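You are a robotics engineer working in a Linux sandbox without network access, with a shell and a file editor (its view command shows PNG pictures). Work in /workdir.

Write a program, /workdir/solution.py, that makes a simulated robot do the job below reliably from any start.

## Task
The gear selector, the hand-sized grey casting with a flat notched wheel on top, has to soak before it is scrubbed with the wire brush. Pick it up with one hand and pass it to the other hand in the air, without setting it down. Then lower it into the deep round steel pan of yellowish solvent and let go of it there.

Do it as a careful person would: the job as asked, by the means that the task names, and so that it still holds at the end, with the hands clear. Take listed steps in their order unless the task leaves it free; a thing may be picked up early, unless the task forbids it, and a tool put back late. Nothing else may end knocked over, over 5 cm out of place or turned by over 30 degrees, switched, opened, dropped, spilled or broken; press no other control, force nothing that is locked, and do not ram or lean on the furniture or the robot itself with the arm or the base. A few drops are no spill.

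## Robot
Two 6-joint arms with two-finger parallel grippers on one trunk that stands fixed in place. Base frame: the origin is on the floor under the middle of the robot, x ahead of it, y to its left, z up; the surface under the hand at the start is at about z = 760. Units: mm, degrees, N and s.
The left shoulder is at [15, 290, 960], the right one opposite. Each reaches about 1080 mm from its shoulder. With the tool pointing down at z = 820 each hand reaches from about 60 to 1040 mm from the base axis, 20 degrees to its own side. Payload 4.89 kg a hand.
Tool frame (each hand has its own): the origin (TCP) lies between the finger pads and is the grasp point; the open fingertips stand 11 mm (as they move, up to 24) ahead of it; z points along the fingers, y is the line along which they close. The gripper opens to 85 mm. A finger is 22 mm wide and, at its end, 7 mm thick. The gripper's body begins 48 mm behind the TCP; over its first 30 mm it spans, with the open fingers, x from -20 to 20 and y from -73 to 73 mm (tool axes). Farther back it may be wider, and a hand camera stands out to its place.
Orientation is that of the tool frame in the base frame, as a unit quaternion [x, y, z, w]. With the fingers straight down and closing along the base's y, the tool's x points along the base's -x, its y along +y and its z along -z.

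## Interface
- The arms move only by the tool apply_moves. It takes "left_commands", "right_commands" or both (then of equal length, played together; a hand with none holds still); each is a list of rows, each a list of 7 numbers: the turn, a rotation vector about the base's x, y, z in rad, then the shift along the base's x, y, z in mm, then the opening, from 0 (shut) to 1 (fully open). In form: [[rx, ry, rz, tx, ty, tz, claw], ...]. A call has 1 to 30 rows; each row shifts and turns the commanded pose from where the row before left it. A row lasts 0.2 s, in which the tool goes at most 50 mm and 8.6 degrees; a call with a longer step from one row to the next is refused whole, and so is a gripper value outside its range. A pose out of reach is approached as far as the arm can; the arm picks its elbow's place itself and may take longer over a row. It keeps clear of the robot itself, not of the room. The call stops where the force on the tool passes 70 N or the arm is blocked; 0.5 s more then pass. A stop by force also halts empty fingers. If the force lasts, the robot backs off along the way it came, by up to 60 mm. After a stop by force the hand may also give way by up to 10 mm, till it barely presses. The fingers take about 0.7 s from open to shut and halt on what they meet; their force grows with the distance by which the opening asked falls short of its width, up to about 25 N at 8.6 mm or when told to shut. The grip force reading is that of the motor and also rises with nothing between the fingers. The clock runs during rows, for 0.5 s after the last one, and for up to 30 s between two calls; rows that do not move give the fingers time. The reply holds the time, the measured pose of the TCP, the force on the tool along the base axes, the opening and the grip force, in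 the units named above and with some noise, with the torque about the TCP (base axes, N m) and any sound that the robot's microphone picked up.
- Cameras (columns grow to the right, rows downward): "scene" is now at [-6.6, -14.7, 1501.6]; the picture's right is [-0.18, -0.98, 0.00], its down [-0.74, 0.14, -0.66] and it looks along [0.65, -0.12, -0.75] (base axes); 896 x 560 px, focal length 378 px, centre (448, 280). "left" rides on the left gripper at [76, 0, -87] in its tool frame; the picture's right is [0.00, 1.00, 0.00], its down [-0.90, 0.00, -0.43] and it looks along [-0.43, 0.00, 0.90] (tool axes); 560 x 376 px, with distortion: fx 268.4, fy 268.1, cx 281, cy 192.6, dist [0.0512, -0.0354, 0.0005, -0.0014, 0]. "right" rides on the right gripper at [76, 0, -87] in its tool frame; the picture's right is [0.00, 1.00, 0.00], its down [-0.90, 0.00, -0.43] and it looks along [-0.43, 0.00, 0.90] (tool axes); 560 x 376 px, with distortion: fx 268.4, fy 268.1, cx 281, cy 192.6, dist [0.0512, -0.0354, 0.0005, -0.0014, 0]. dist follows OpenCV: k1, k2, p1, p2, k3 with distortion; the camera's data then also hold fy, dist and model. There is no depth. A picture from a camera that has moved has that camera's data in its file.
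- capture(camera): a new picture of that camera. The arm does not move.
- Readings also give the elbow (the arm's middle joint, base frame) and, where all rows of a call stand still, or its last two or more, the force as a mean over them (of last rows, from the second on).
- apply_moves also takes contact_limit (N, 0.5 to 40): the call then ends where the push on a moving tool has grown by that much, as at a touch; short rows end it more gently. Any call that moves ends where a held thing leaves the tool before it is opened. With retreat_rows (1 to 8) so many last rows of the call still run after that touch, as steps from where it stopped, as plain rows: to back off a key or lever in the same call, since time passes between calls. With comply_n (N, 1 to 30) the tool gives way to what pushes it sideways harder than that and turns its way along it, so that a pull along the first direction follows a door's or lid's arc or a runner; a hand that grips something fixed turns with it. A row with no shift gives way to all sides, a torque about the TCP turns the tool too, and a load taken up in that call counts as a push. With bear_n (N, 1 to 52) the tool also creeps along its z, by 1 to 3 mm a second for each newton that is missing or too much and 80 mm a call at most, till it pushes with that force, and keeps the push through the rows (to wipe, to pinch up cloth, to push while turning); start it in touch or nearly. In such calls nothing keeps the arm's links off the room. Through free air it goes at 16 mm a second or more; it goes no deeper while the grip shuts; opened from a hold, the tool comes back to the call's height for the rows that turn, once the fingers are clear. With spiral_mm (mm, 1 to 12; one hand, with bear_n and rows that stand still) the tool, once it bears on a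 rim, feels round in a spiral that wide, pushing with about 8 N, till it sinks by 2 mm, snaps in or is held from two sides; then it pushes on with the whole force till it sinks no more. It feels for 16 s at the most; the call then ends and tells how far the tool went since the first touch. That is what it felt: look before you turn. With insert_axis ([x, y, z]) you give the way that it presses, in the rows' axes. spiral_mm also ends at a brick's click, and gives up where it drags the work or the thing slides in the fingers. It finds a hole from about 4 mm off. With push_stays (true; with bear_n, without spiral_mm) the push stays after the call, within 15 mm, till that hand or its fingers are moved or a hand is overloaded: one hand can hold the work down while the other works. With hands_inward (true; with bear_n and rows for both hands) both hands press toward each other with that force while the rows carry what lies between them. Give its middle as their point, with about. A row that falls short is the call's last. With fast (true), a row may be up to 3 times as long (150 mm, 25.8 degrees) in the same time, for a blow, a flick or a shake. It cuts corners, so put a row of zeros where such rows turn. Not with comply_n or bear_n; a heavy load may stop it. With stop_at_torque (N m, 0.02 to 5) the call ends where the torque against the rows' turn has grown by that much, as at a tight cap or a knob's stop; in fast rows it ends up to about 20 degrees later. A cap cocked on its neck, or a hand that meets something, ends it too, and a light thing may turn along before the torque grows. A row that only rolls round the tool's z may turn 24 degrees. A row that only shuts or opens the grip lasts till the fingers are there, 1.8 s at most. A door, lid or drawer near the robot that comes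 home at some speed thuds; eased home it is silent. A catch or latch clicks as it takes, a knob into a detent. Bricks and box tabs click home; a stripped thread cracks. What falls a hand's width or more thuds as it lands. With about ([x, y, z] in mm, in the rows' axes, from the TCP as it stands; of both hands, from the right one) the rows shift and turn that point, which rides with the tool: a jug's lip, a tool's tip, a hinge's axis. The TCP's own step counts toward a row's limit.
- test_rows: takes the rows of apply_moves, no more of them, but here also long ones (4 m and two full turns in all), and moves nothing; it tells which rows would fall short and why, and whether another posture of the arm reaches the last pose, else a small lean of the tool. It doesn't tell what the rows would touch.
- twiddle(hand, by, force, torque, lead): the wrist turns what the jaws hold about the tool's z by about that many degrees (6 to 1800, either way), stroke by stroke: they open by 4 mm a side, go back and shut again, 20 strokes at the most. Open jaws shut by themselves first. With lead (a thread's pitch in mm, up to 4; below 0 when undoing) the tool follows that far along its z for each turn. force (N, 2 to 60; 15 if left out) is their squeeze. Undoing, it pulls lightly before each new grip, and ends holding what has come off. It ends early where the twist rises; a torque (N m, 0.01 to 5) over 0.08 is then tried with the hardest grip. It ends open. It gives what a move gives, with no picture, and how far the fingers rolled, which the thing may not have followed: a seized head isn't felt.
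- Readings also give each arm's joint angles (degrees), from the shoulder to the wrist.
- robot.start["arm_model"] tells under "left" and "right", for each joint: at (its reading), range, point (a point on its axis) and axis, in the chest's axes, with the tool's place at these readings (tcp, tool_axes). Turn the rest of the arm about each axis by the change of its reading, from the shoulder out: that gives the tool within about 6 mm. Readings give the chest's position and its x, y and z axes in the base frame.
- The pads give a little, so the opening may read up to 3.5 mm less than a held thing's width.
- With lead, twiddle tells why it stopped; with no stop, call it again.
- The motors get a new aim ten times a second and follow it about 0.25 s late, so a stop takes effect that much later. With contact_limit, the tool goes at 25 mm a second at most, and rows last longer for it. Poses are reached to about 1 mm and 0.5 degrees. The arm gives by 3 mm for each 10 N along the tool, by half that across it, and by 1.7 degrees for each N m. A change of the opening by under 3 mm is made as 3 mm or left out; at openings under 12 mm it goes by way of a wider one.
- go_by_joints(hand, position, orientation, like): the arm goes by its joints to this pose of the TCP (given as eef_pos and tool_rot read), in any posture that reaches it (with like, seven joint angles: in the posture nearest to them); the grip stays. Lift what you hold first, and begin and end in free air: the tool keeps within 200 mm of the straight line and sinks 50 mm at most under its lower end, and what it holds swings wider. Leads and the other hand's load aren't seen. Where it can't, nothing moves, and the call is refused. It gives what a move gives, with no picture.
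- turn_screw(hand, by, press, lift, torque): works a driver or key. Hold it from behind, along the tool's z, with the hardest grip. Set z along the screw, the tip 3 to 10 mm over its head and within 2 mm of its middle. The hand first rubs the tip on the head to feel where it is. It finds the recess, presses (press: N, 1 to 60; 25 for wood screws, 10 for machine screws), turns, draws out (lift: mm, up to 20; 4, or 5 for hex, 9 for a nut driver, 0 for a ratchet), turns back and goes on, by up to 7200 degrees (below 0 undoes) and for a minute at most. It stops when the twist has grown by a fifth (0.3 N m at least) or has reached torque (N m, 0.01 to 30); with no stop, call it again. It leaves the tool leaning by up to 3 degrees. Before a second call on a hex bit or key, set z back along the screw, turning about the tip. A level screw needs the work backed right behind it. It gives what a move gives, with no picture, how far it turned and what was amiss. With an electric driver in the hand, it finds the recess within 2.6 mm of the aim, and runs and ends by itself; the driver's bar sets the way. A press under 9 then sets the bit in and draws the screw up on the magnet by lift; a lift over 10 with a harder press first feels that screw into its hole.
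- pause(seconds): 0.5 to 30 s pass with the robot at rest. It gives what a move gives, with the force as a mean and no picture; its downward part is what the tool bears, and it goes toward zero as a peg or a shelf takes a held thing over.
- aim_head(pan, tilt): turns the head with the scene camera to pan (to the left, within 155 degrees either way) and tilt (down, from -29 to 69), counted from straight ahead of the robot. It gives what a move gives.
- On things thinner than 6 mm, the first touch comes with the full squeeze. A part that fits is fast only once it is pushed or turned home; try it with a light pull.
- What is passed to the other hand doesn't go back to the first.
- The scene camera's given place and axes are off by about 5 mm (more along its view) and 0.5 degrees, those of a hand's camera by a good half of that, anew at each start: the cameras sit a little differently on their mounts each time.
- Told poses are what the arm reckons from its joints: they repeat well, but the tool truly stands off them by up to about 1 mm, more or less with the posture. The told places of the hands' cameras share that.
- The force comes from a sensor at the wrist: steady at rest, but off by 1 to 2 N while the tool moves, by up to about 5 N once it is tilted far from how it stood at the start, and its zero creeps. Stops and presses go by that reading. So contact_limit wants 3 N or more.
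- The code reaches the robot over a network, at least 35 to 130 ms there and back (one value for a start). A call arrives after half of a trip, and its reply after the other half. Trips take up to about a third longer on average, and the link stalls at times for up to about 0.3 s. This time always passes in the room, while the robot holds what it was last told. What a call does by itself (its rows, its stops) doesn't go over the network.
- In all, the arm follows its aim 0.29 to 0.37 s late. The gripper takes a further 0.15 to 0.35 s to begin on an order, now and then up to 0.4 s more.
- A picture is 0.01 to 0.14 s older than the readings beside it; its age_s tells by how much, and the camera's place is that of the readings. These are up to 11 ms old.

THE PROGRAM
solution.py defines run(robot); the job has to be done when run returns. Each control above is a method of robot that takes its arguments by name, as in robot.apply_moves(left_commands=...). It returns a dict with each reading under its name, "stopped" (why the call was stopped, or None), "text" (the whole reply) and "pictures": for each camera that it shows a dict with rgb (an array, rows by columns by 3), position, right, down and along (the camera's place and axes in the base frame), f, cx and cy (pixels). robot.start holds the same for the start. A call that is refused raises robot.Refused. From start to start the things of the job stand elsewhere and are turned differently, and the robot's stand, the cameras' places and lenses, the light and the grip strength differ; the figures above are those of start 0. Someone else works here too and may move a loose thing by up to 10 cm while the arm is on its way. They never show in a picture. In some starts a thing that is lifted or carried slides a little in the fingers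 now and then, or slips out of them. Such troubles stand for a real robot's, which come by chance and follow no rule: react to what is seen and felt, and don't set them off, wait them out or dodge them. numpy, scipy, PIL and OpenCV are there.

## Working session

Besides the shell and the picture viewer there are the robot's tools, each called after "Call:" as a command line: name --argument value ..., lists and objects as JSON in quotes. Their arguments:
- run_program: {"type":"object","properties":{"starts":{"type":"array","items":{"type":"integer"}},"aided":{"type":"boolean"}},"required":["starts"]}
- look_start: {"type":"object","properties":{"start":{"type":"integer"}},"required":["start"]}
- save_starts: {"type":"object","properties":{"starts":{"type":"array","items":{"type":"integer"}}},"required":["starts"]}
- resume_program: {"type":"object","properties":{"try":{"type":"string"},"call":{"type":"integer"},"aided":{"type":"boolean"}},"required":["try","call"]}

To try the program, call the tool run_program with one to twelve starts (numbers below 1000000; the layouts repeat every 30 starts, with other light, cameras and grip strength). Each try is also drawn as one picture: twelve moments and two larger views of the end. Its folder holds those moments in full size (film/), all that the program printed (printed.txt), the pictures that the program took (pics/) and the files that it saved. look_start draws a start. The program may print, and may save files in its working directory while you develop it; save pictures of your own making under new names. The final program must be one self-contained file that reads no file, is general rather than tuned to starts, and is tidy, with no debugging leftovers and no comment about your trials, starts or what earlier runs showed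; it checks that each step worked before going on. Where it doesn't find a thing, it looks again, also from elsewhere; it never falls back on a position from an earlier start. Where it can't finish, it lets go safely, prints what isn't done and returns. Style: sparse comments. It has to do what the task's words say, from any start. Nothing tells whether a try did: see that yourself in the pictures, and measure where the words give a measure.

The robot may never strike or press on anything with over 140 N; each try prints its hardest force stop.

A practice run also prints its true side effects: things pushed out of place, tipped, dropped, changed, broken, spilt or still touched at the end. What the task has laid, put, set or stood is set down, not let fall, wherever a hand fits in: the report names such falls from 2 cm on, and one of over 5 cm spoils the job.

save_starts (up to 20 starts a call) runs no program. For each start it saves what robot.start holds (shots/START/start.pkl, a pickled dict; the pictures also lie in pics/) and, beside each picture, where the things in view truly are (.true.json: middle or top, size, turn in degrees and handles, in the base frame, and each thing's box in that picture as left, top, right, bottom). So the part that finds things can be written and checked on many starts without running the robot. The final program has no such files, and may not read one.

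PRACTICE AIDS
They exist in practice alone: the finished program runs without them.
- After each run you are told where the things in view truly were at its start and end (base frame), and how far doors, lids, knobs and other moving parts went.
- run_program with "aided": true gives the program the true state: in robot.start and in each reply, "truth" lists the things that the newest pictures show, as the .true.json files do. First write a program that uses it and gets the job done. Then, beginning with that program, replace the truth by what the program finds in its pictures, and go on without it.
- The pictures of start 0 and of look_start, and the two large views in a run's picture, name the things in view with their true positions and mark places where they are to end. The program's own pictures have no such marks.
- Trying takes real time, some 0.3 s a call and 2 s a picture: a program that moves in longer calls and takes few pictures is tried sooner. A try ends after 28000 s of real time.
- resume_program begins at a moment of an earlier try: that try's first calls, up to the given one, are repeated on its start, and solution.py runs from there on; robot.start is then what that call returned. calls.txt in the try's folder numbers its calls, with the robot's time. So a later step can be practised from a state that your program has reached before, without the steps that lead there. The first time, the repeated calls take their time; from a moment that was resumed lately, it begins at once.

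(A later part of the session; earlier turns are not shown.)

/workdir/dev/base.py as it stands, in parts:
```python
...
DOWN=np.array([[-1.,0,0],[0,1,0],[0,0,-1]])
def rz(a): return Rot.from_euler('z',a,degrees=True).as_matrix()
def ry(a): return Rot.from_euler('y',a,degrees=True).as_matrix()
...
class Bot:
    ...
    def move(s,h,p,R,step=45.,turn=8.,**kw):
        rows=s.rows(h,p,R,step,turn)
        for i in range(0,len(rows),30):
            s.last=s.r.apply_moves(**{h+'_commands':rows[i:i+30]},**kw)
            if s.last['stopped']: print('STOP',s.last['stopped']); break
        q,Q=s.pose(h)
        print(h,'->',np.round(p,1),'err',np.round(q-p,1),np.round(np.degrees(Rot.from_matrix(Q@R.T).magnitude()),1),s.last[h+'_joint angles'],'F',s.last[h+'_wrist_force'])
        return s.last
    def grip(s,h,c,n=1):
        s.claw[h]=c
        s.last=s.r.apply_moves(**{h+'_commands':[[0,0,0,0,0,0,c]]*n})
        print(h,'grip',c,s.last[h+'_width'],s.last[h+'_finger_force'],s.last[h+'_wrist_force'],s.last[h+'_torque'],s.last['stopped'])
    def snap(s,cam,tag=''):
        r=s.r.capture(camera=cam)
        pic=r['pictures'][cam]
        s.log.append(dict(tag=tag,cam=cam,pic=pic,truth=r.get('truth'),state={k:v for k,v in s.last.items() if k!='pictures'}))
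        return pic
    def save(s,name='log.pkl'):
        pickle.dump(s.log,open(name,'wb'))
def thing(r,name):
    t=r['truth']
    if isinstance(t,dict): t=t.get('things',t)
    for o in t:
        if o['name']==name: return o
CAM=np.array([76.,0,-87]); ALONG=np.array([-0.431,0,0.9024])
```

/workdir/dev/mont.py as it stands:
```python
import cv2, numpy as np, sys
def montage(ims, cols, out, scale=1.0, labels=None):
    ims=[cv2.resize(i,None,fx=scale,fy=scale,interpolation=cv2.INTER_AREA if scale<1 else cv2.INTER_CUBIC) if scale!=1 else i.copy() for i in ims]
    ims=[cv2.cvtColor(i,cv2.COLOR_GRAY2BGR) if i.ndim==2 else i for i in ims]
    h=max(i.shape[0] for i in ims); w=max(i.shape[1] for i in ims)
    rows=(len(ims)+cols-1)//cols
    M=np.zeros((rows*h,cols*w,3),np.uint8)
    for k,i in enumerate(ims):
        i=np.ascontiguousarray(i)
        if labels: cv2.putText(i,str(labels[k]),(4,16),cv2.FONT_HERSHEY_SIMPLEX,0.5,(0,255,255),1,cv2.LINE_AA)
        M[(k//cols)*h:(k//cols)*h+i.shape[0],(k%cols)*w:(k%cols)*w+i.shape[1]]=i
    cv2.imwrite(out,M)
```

View /workdir/view/a.png

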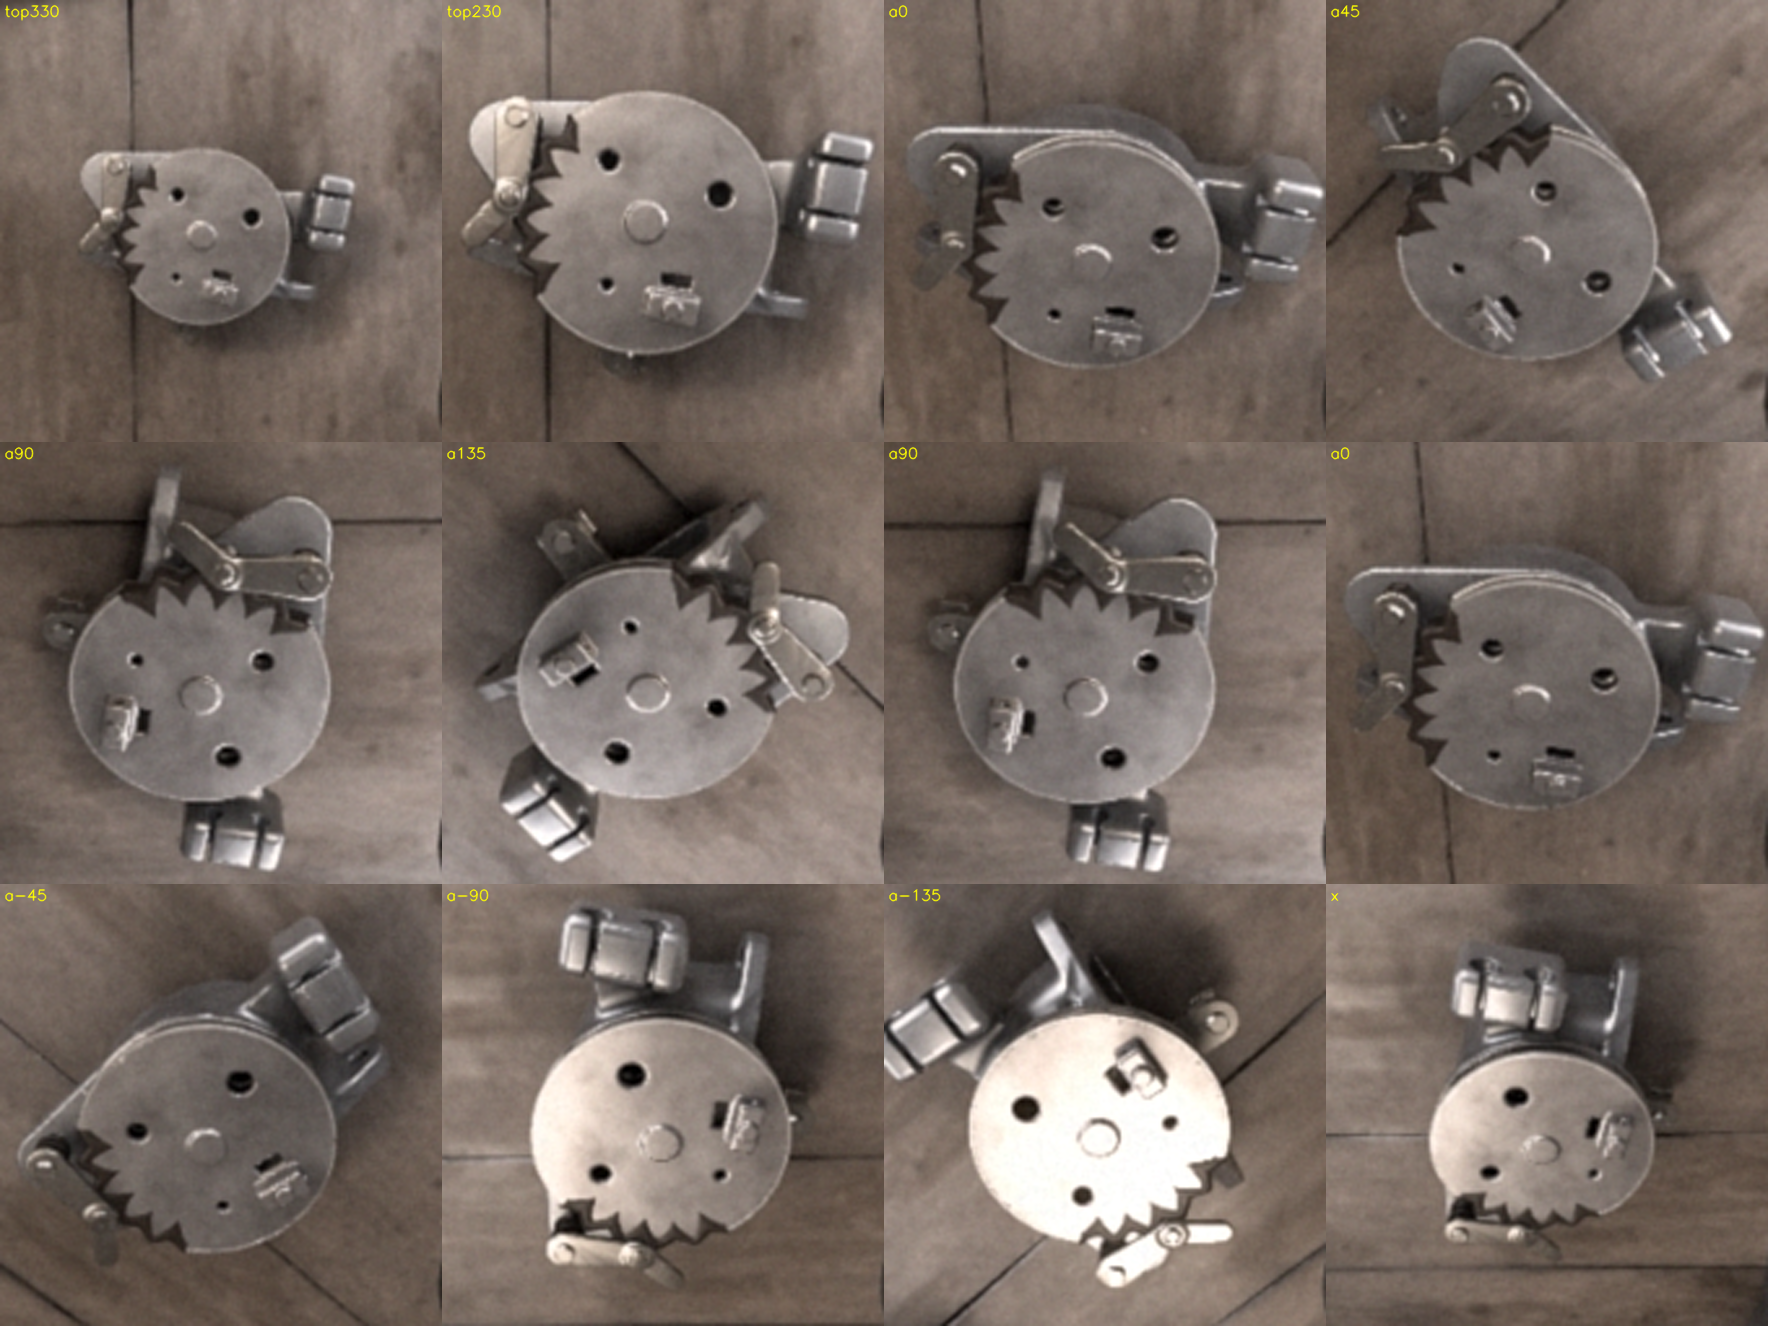

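View /workdir/runs/003_start9/film.png

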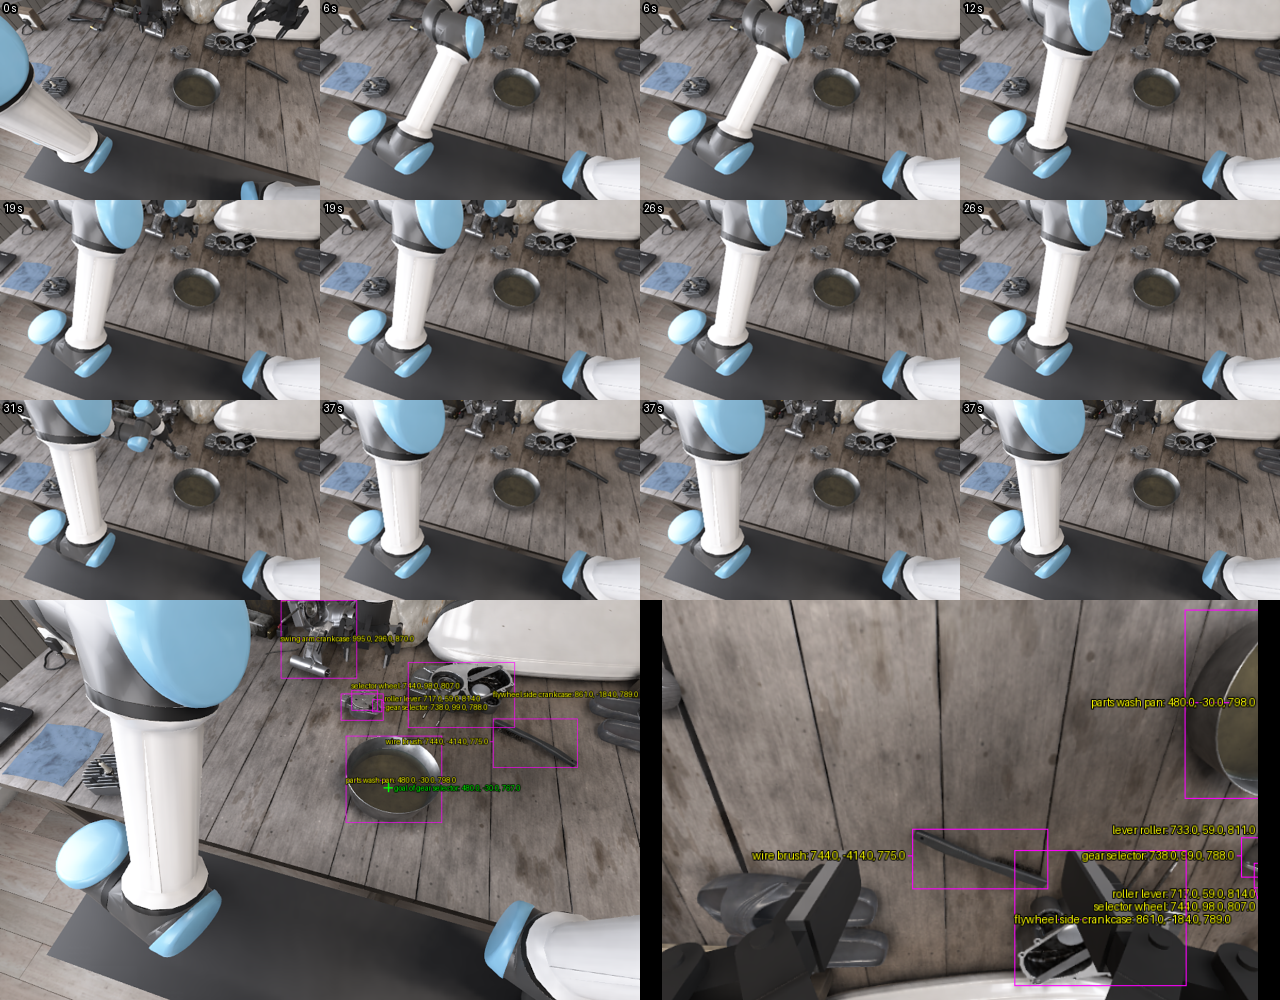

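View /workdir/view/b.png

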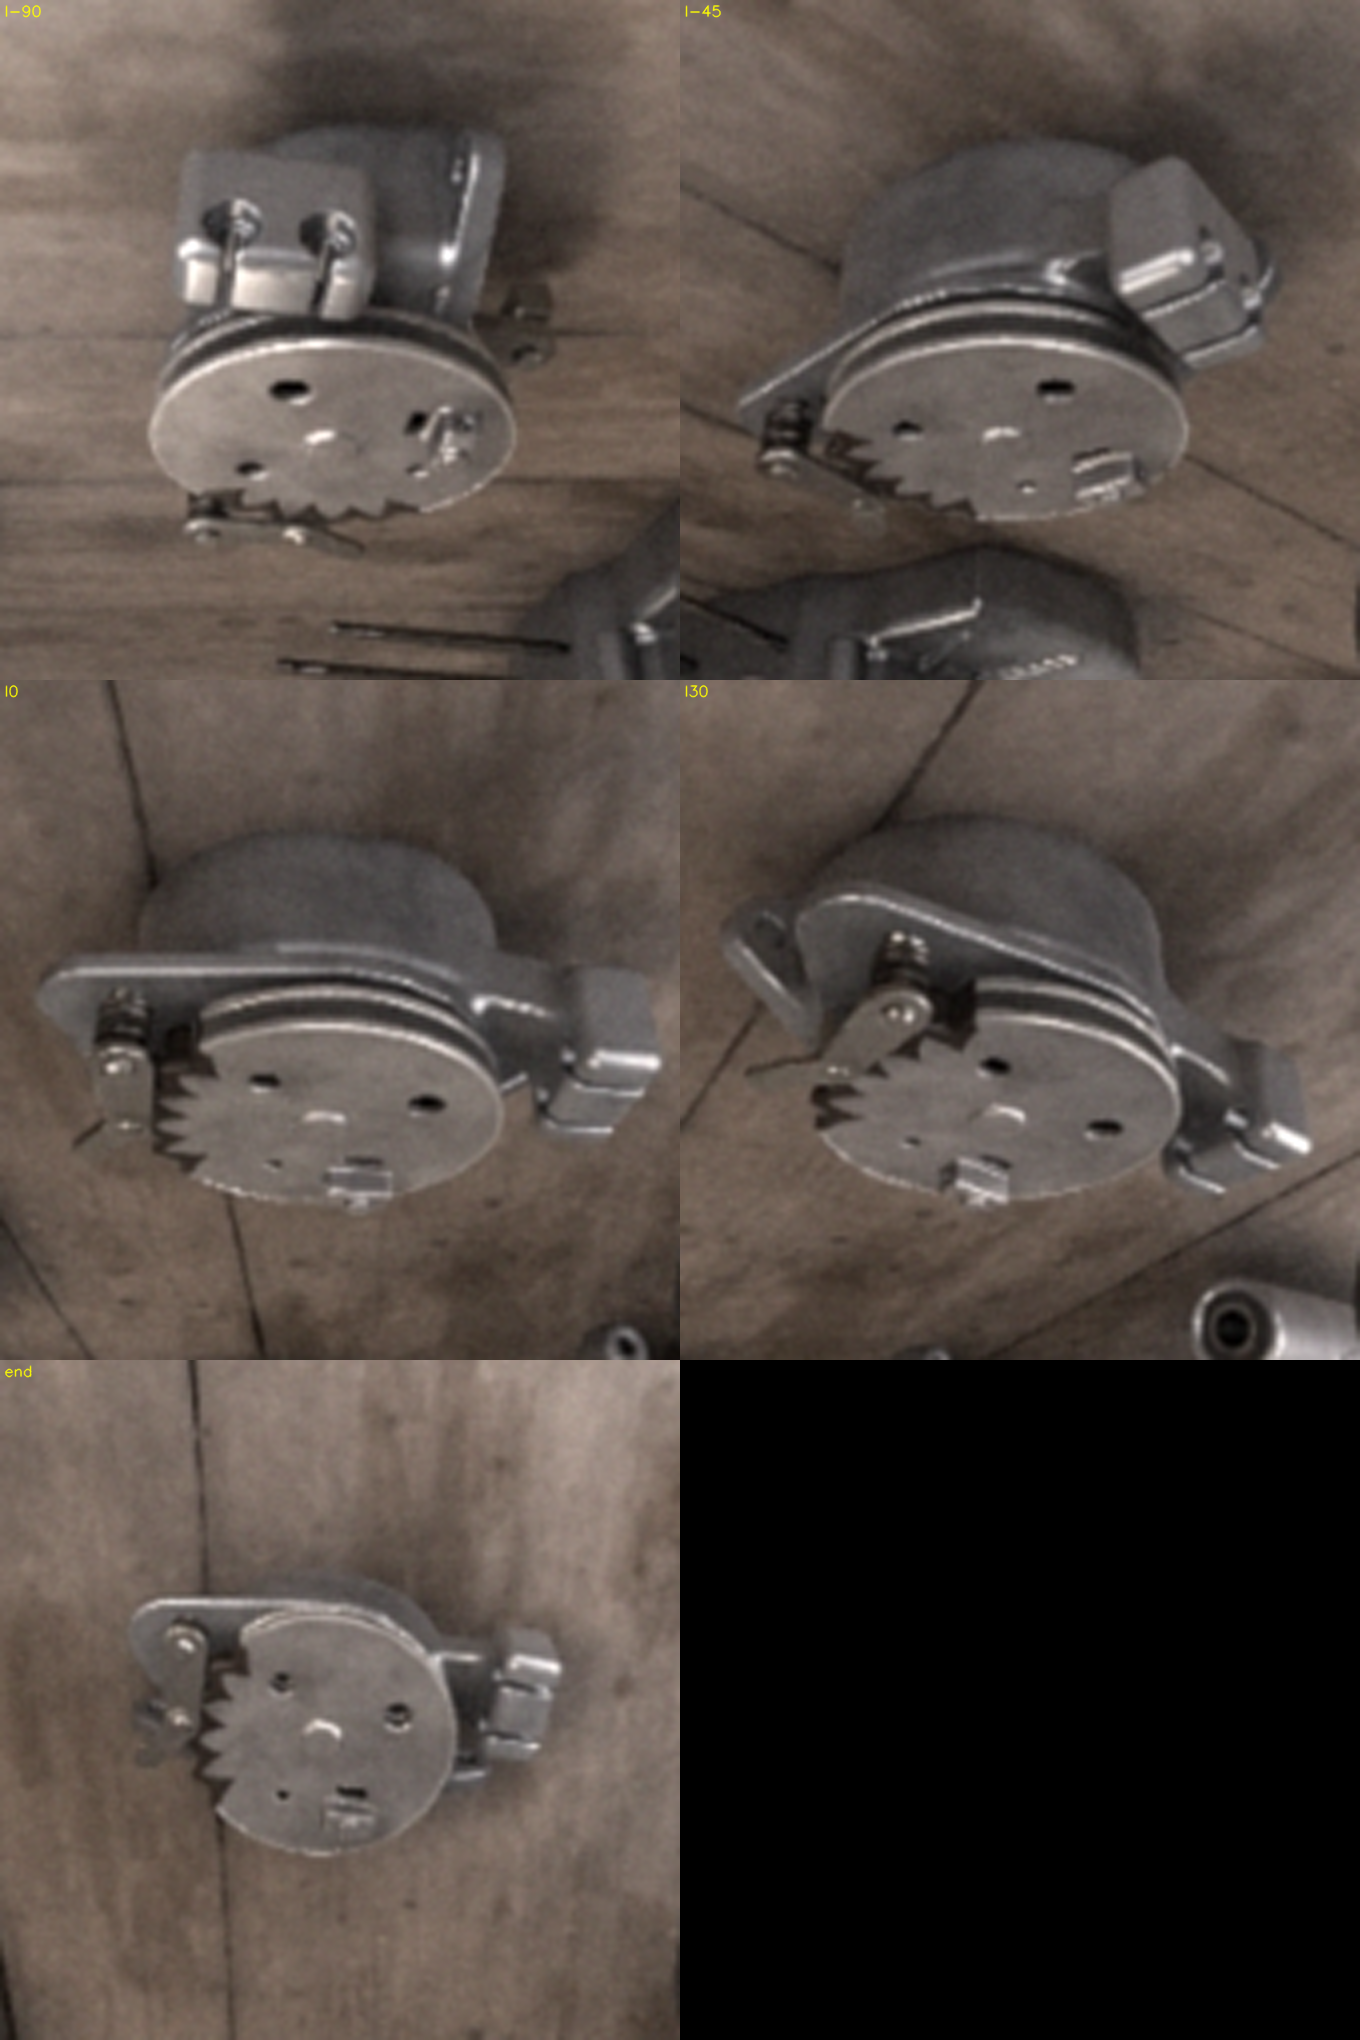

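```bash
cd /workdir && cat > dev/geo.py <<'E'
import numpy as np, cv2
def project(pic,P):
    P=np.asarray(P,float)-pic['position']
    z=P@pic['along']; zz=np.where(z>1,z,1)
    x=P@pic['right']/zz; y=P@pic['down']/zz
    if 'dist' in pic:
        k1,k2,p1,p2,k3=pic['dist']; r2=np.minimum(x*x+y*y,2.2)
        s=1+r2*(k1+r2*(k2+r2*k3))
        x,y=x*s+2*p1*x*y+p2*(r2+2*x*x), y*s+p1*(r2+2*y*y)+2*p2*x*y
    u=pic['f']*x+pic['cx']; v=pic.get('fy',pic['f'])*y+pic['cy']
    return np.stack([np.where(z>1,u,-1e4),np.where(z>1,v,-1e4)],-1)
def ray(pic,uv):
    uv=np.asarray(uv,float).reshape(-1,1,2)
    K=np.array([[pic['f'],0,pic['cx']],[0,pic.get('fy',pic['f']),pic['cy']],[0,0,1]])
    n=cv2.undistortPoints(uv,K,np.asarray(pic.get('dist',np.zeros(5)),float)).reshape(-1,2)
    return n[:,:1]*pic['right']+n[:,1:]*pic['down']+pic['along']
def plane_view(pic,o,ex,ey,xr,yr,s,interp=cv2.INTER_CUBIC):
    xs=np.arange(xr[0],xr[1],1/s); ys=np.arange(yr[1],yr[0],-1/s)
    P=o+xs[None,:,None]*ex+ys[:,None,None]*ey
    uv=project(pic,P).astype(np.float32)
    return cv2.remap(np.ascontiguousarray(pic['rgb'][...,::-1]),uv[...,0],uv[...,1],interp)
def grid(im,xr,yr,s,step=10):
    im=im.copy(); ov=im.copy()
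    for x in range(int(np.ceil(xr[0]/step))*step,int(xr[1]),step):
        u=int(round((x-xr[0])*s)); cv2.line(ov,(u,0),(u,im.shape[0]),(0,255,0) if x else (0,0,255),1)
        cv2.putText(im,str(x),(u+2,im.shape[0]-4),0,0.35,(0,255,255),1);cv2.putText(ov,str(x),(u+2,im.shape[0]-4),0,0.35,(0,255,255),1)
    for y in range(int(np.ceil(yr[0]/step))*step,int(yr[1]),step):
        v=int(round((yr[1]-y)*s)); cv2.line(ov,(0,v),(im.shape[1],v),(0,255,0) if y else (0,0,255),1)
        cv2.putText(im,str(y),(2,v-2),0,0.35,(0,255,255),1);cv2.putText(ov,str(y),(2,v-2),0,0.35,(0,255,255),1)
    return cv2.addWeighted(im,0.75,ov,0.25,0)
E
python3 -c "
import pickle,sys
sys.path.insert(0,'dev')
from mont import *
from geo import *
from base import *
L=pickle.load(open('runs/003_start9/log.pkl','rb'))
R=rz(79);o=np.array([740,98,760.])
xr=(-70,75);yr=(-50,65);s=6
ims=[];lab=[]
for k,z in [(1,50),(1,25),(4,50),(9,50),(5,50),(10,50)]:
    ims.append(grid(plane_view(L[k]['pic'],o+[0,0,z],R[:,0],R[:,1]*1,xr,yr,s),xr,yr,s));lab.append(L[k]['tag']+f' z{z}')
montage(ims,2,'view/a.png',1,lab)
"
```

```text
(no output)
```

View /workdir/view/a.png

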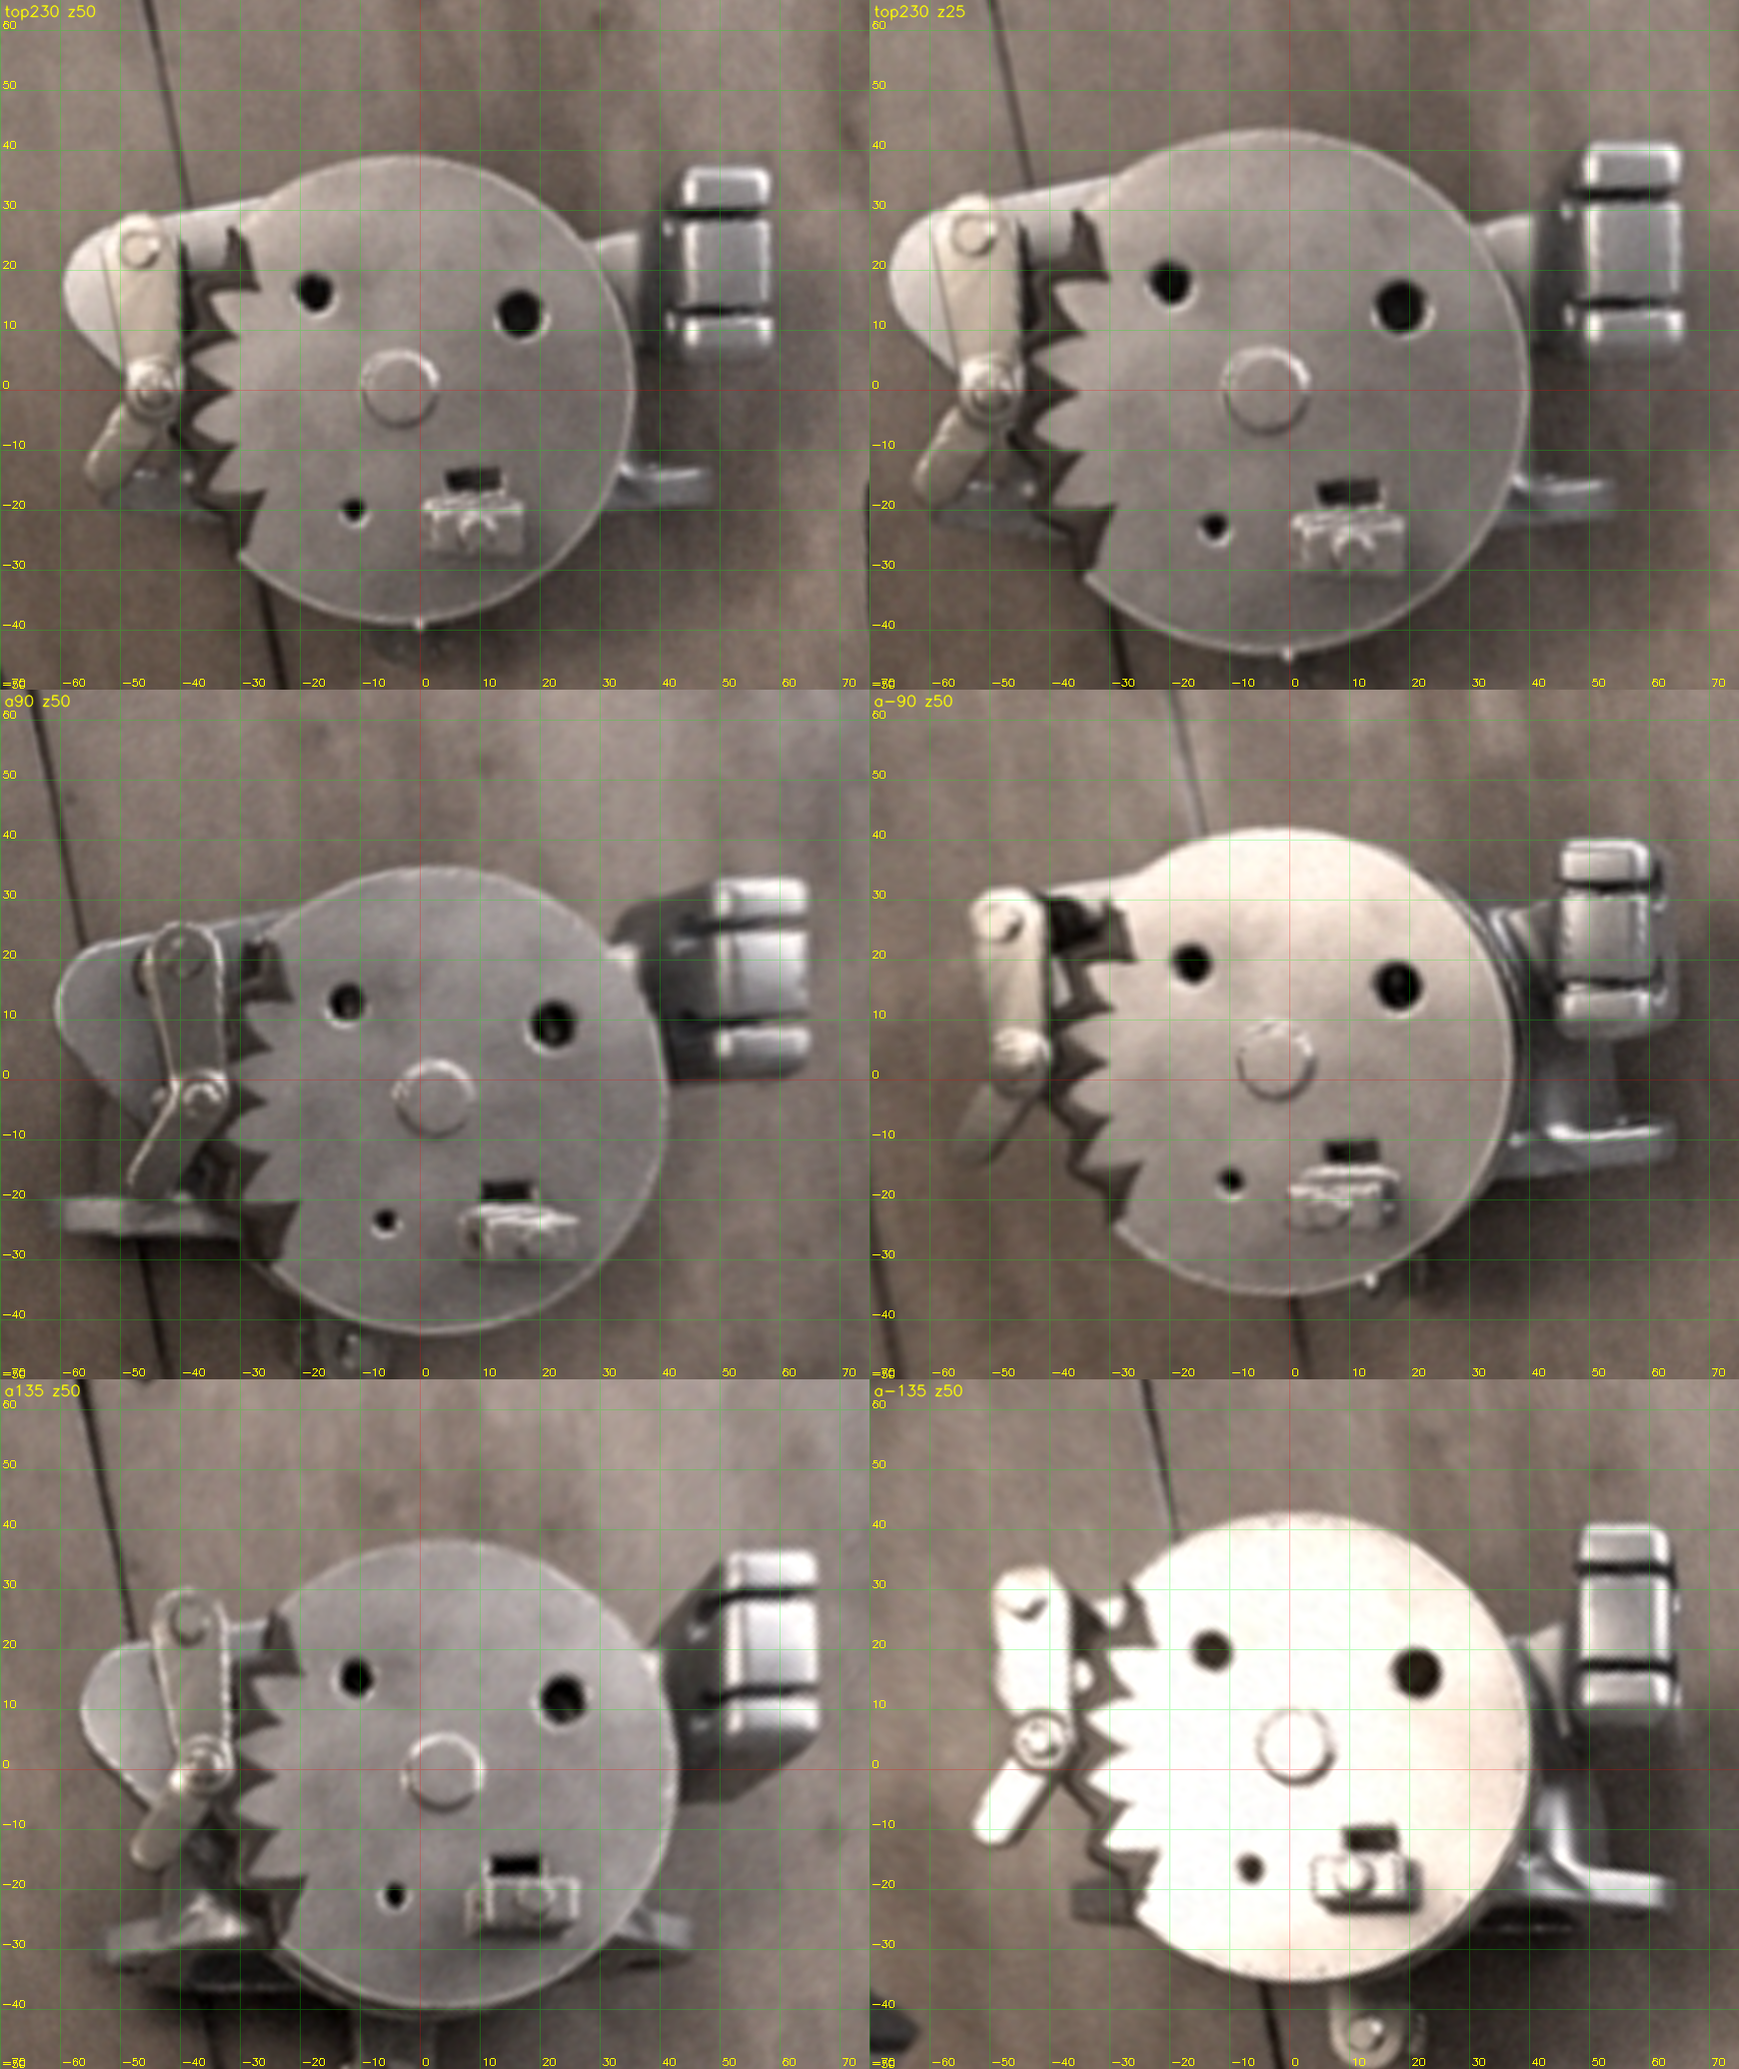

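```bash
cd /workdir && cat > dev/kin.py <<'E'
import numpy as np
from scipy.spatial.transform import Rotation as Rot
class Arm:
    """UR-type arm; closed-form joints for a tool pose, in the posture family the robot starts in."""
    def __init__(s,model,chest,hand):
        P=np.array(model['point'])[[0,1,3,4,5,6]]+chest; A=np.array(model['axis'])[[0,1,3,4,5,6]]
        s.sgn=1. if hand=='left' else -1.
        s.base=P[0]; n=A[1]; e=np.cross(n,[0,0,1.])
        flat=lambda v: np.hypot(v@e,v[2])
        s.upper=flat(P[2]-P[1]); s.fore=flat(P[3]-P[2])
        tcp=np.array(model['tcp'])+chest
        W=P[5]+A[5]*((P[4]-P[5])@A[5])
        s.side=(W-s.base)@n; s.wrist=np.linalg.norm(W-P[4]); s.tool=np.linalg.norm(tcp-W)
        s.range=np.array(model['range'])[[0,1,3,4,5,6]]
    def solve(s,p,R):
        z=R[:,2]; W=p-s.tool*z; d=W-s.base
        r=np.hypot(d[0],d[1])
        if r<abs(s.side)+1: return None
        az=np.arctan2(d[1],d[0])-np.arcsin(s.side/r)
        e=np.array([np.cos(az),np.sin(az),0]); n=np.array([-np.sin(az),np.cos(az),0])
        a=np.cross(z,n); k=np.linalg.norm(a)
        if k<1e-6: return None
        a/=k
        J=d-s.wrist*a
        u,v=J@e,J[2]; L=np.hypot(u,v)
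        c=(L*L-s.upper**2-s.fore**2)/(2*s.upper*s.fore)
        if abs(c)>1: return None
        q3=np.arccos(c); q2=np.arctan2(u,v)-np.arctan2(s.fore*np.sin(q3),s.upper+s.fore*c)
        pitch=np.arctan2(a[2],a@e)
        q4=q2+q3-np.pi/2+pitch+np.pi/2
        q5=np.arccos(-s.sgn*(z@n))
        q6=s.sgn*np.arctan2(R[:,1]@-a,-R[:,0]@a)
        q=np.degrees([-s.sgn*az,q2,q3,q4,q5,q6])
        return q,L
E
python3 -c "
import pickle,sys
sys.path.insert(0,'dev')
from kin import *
s=pickle.load(open('shots/9/start.pkl','rb'))
A={h:Arm(s['arm_model'][h],np.array(s['chest position']),h) for h in ('left','right')}
print(vars(A['left']),vars(A['right']))
L=pickle.load(open('runs/003_start9/log.pkl','rb'))
np.set_printoptions(precision=1,suppress=True)
for l in L:
    st=l['state']
    for h in ['left']+(['right'] if l is L[0] else []):
        print(A[h].solve(np.array(st[h+'_eef_pos']),Rot.from_quat(st[h+'_tool_rot']).as_matrix()),st[h+'_joint angles'])
"
```

```text
{'sgn': 1.0, 'base': array([ 59.9, 420.1, 959.9]), 'upper': np.float64(425.044237697071), 'fore': np.float64(392.0483796761028), 'side': np.float64(-133.95133615508763), 'wrist': np.float64(99.99001640301893), 'tool': np.float64(241.94793978451057), 'range': array([[-170.,  170.],
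       [ -95.,  112.],
       [   2.,  164.],
       [ -66.,  273.],
       [-170.,  170.],
       [-175.,  175.]])} {'sgn': -1.0, 'base': array([  59.9, -419.9,  959.9]), 'upper': np.float64(425.0033822681613), 'fore': np.float64(392.0395940610746), 'side': np.float64(133.9635069432446), 'wrist': np.float64(100.01081902893866), 'tool': np.float64(242.02946185665562), 'range': array([[-170.,  170.],
       [ -95.,  112.],
       [   2.,  164.],
       [ -66.,  273.],
       [-170.,  170.],
       [-175.,  175.]])}
(array([12.6, 65.6,  4.6, 46.4, 84.7, 11.4]), np.float64(816.4474532345437)) [12.6, 65.3, 0.0, 5.1, 46.8, 84.7, 11.3]
(array([-20.6,  -6.6, 102.5,  95.9,  90. , -20.6]), np.float64(512.1936465225165)) [-20.6, -6.6, 0.0, 102.5, 95.9, 90.0, -20.6]
(array([12.7, 64. , 22.9, 62. , 84.7, 11.7]), np.float64(800.8374352541234)) [12.7, 64.0, 0.0, 22.9, 62.0, 84.6, 11.7]
(array([ 15.6,  36.9,  75.4, 112.1,  89.9,  15.8]), np.float64(646.8267754900401)) [15.5, 36.9, 0.0, 75.4, 112.1, 89.9, 15.7]
(array([ 16.7,  38.6,  72.6, 111.4,  90.3,  61.6]), np.float64(658.6811237921179)) [16.7, 38.6, 0.0, 72.6, 111.3, 90.2, 61.6]
(array([ 16.8,  40.9,  68.7, 109.7,  89.9, 106.7]), np.float64(674.8957823070022)) [16.8, 40.8, 0.0, 68.8, 109.8, 90.0, 106.6]
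(array([ 16. ,  42.6,  65.6, 108.3,  90.1, 151.1]), np.float64(686.9252031094564)) [16.0, 42.6, 0.0, 65.6, 108.3, 90.0, 151.1]
(array([ 16.8,  41. ,  68.4, 109.3,  89.9, 106.4]), np.float64(676.0919648803316)) [16.8, 41.0, 0.0, 68.4, 109.3, 89.9, 106.4]
(array([ 15.5,  36.8,  75.7, 112.5,  89.9,  15.5]), np.float64(645.6389914129726)) [15.4, 36.8, 0.0, 75.7, 112.5, 89.9, 15.4]
(array([ 14.2,  36.7,  75.8, 112.6,  90.3, -30.6]), np.float64(645.103258310383)) [14.2, 36.7, 0.0, 75.8, 112.6, 90.3, -30.7]
(array([ 13.2,  38.2,  73.4, 111.5,  89.7, -76.6]), np.float64(655.6056606032186)) [13.2, 38.2, 0.0, 73.4, 111.6, 89.7, -76.7]
(array([  13.6,   40.8,   68.8,  109.6,   90.2, -121.7]), np.float64(674.5216039350931)) [13.6, 40.8, 0.0, 68.7, 109.4, 90.1, -121.7]
(array([  6.9,  33.9,  78.6, 113.8,  79.9, -82.9]), np.float64(632.4990932554498)) [6.9, 33.8, 0.0, 78.7, 113.8, 79.9, -82.9]
(array([ -1.8,  34.9,  87.3, 121.1,  60.4, -92.2]), np.float64(591.5925733969223)) [-1.8, 34.9, 0.0, 87.4, 121.1, 60.4, -92.2]
(array([  4.3,  25.5, 111.9, 161.5,  71.1, -36.2]), np.float64(458.10159058757347)) [4.2, 25.5, 0.0, 111.9, 161.4, 71.0, -36.3]
(array([ 20.7,  27.8, 109.7, 166.1, 100.1,  17.7]), np.float64(470.97881403155463)) [20.7, 27.7, 0.0, 109.8, 166.2, 100.1, 17.7]
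(array([ 28.8,  34.1,  94.3, 144.9, 115.2,  55.3]), np.float64(556.4282298027614)) [28.8, 34.1, 0.0, 94.2, 144.9, 115.2, 55.4]
(array([ 16.4,  27.5,  76.9, 104.7,  90. ,  16.6]), np.float64(640.1562457039015)) [16.4, 27.5, 0.0, 76.8, 104.5, 90.0, 16.6]
```

```bash
cd /workdir && cat dev/base.py > solution.py; cat >> solution.py <<'E'
def run(robot):
    b=Bot(robot)
    w=thing(robot.start,'selector wheel'); g=thing(robot.start,'gear selector')
    c=np.array(w['pivot'],float); yaw=g['yaw']
    b.move('right',[500,-400,1100],DOWN)
    R=rz(yaw)@DOWN
    b.move('left',c+[0,0,120],R); b.snap('left','pre120')
    b.move('left',c+[0,0,60],R); b.snap('left','pre60')
    b.move('left',c+[0,0,30],R); b.snap('left','pre30')
    r=robot.pause(seconds=1); print(r['left_wrist_force'],r['left_torque'])
    b.move('left',c+[0,0,-5],R,contact_limit=5); b.snap('left','at')
    b.grip('left',0.0); b.grip('left',0.0,3); b.snap('left','shut')
    b.move('left',c+[0,0,100],R,step=20)
    r=robot.pause(seconds=1); print(r['text'])
    b.snap('left','lift')
    H=np.array([640.,20,1000])
    b.move('left',H,rz(-180+90)@rz(90)@DOWN)
    Rr=rz(45)@ry(-64.5)@DOWN
    cam=H+[0,0,-22]-Rr@ALONG*235
    b.move('right',cam-Rr@CAM-[60,60,0],Rr)
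    b.move('right',cam-Rr@CAM,Rr)
    for az in (0,45,90,135,90,0,-45,-90,-135,-180,-90,0):
        b.move('left',H,rz(az)@DOWN)
        r=robot.pause(seconds=0.6); print(az,r['left_wrist_force'],r['left_torque'],r['left_width'])
        b.snap('right',f's{az}'); print(b.log[-1]['truth'])
    for az in (45,135,-45):
        b.move('left',H,rz(45)@ry(45)@rz(-45)@rz(az)@DOWN)
        r=robot.pause(seconds=0.6); print(az,r['left_wrist_force'],r['left_torque'],r['left_width'])
        b.snap('right',f'u{az}'); print(b.log[-1]['truth'])
    b.snap('left','end'); b.snap('scene','end')
    b.save()
E
```

```text
(no output)
```

Call:
run_program --starts '[9]' --aided true

```text
start 9: the program ran to its end; ended at 81 s after 66 calls; force stops 0; side effects: selector wheel is still touched; picture: runs/004_start9/film.png
truly, at the start (base frame, mm): gear selector middle [738.0, 99.0, 788.0], turned 79.0 degrees; parts wash pan middle [480.0, -30.0, 798.0], turned 126.0 degrees; roller lever middle [717.0, 59.0, 814.0], turned to 0.1 degrees (shut 0.0, open 18.0); selector wheel middle [744.0, 98.0, 807.0], turned to 0.0 degrees (shut -36.0, open 36.0)
truly, at the end (base frame, mm): gear selector middle [628.0, 4.0, 980.0], turned 165.0 degrees; parts wash pan middle [480.0, -30.0, 798.0], turned 126.0 degrees; selector wheel middle [637.0, 18.0, 990.0], turned to 0.0 degrees (shut -36.0, open 36.0); lever roller middle [675.0, 8.0, 977.0], turned to 0.8 degrees (shut 0.0, open 360.0); roller lever middle [679.0, -4.0, 987.0], turned to 0.1 degrees (shut 0.0, open 18.0); flywheel side crankcase middle [861.0, -184.0, 789.0], turned -90.0 degrees; domed hub cap middle [883.0, -246.0, 798.0], turned -90.0 degrees
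truly, parts that move: roller lever turns from 0 (shut) to 18 (open) degrees: 0.1 at the start, 0.1 to 0.1 on the way, 0.1 at the end; selector wheel turns from -36 (shut) to 36 (open) degrees: 0 at the start, 0 to 0 on the way, 0 at the end; lever roller turns from 0 (shut) to 360 (open) degrees: 0.1 at the start, 0.1 to 0.8 on the way, 0.8 at the end
0, 'foot_top_z': [760.0, 836.0]}, {'name': 'selector wheel', 'centre': [638.0, 15.0, 991.0], 'handles': [[639.0, 14.0, 996.0]], 'moves': 'turns', 'axis': [0.48, 0.52, 0.7], 'pivot': [638.0, 14.0, 995.0], 'now': 0.0, 'shut_open': [-36.0, 36.0]}, {'name': 'lever roller', 'centre': [667.0, -13.0, 997.0], 'moves': 'turns', 'axis': [0.48, 0.52, 0.7], 'pivot': [667.0, -14.0, 996.0], 'now': 0.6, 'shut_open': [0.0, 360.0]}, {'name': 'roller lever', 'centre': [663.0, -21.0, 1010.0], 'moves': 'turns', 'axis': [-0.48, -0.52, -0.7], 'pivot': [657.0, -27.0, 1013.0], 'now': 0.1, 'shut_open': [0.0, 18.0]}, {'name': 'flywheel side crankcase', 'centre': [861.0, -184.0, 789.0], 'size': [312.0, 293.0, 58.0], 'yaw': -90.0, 'tilt': 0, 'foot_top_z': [760.0, 818.0]}, {'name': 'domed hub cap', 'centre': [883.0, -246.0, 798.0], 'size': [56.0, 56.0, 41.0], 'yaw': -90.0, 'tilt': 0, 'foot_top_z': [778.0, 819.0]}, {'name': 'wire brush', 'centre': [744.0, -414.0, 775.0], 'size': [247.0, 20.0, 30.0], 'yaw': 68.0, 'tilt': 0, 'foot_top_z': [759.0, 790.0]}]
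left -> [ 640.   20. 1000.] err [ 0.8  0.9 -0.2] 141.5 [11.4, 39.5, 0.0, 60.6, 70.9, 54.0, 175.2] F [-2.5, -0.8, -3.6]
-45 [-2.1, -0.8, -3.9] [0.17, -0.28, 0.06] 76.8
[{'name': 'gear selector', 'centre': [628.0, 4.0, 980.0], 'size': [122.0, 72.0, 57.0], 'yaw': 165.0, 'tilt': 45, 'foot_top_z': [913.0, 1046.0]}, {'name': 'parts wash pan', 'centre': [480.0, -30.0, 798.0], 'size': [240.0, 234.0, 76.0], 'yaw': 126.0, 'tilt': 0, 'foot_top_z': [760.0, 836.0]}, {'name': 'selector wheel', 'centre': [637.0, 18.0, 990.0], 'handles': [[640.0, 17.0, 994.0]], 'moves': 'turns', 'axis': [0.48, 0.51, 0.71], 'pivot': [640.0, 16.0, 994.0], 'now': 0.0, 'shut_open': [-36.0, 36.0]}, {'name': 'lever roller', 'centre': [675.0, 8.0, 977.0], 'moves': 'turns', 'axis': [0.48, 0.51, 0.71], 'pivot': [675.0, 7.0, 977.0], 'now': 0.8, 'shut_open': [0.0, 360.0]}, {'name': 'roller lever', 'centre': [679.0, -4.0, 987.0], 'moves': 'turns', 'axis': [-0.48, -0.51, -0.71], 'pivot': [678.0, -12.0, 989.0], 'now': 0.1, 'shut_open': [0.0, 18.0]}, {'name': 'flywheel side crankcase', 'centre': [861.0, -184.0, 789.0], 'size': [312.0, 293.0, 58.0], 'yaw': -90.0, 'tilt': 0, 'foot_top_z': [760.0, 818.0]}, {'name': 'domed hub cap', 'centre': [883.0, -246.0, 798.0], 'size': [56.0, 56.0, 41.0], 'yaw': -90.0, 'tilt': 0, 'foot_top_z': [778.0, 819.0]}, {'name': 'wire brush', 'centre': [744.0, -414.0, 775.0], 'size': [247.0, 20.0, 30.0], 'yaw': 68.0, 'tilt': 0, 'foot_top_z': [759.0, 790.0]}]
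```

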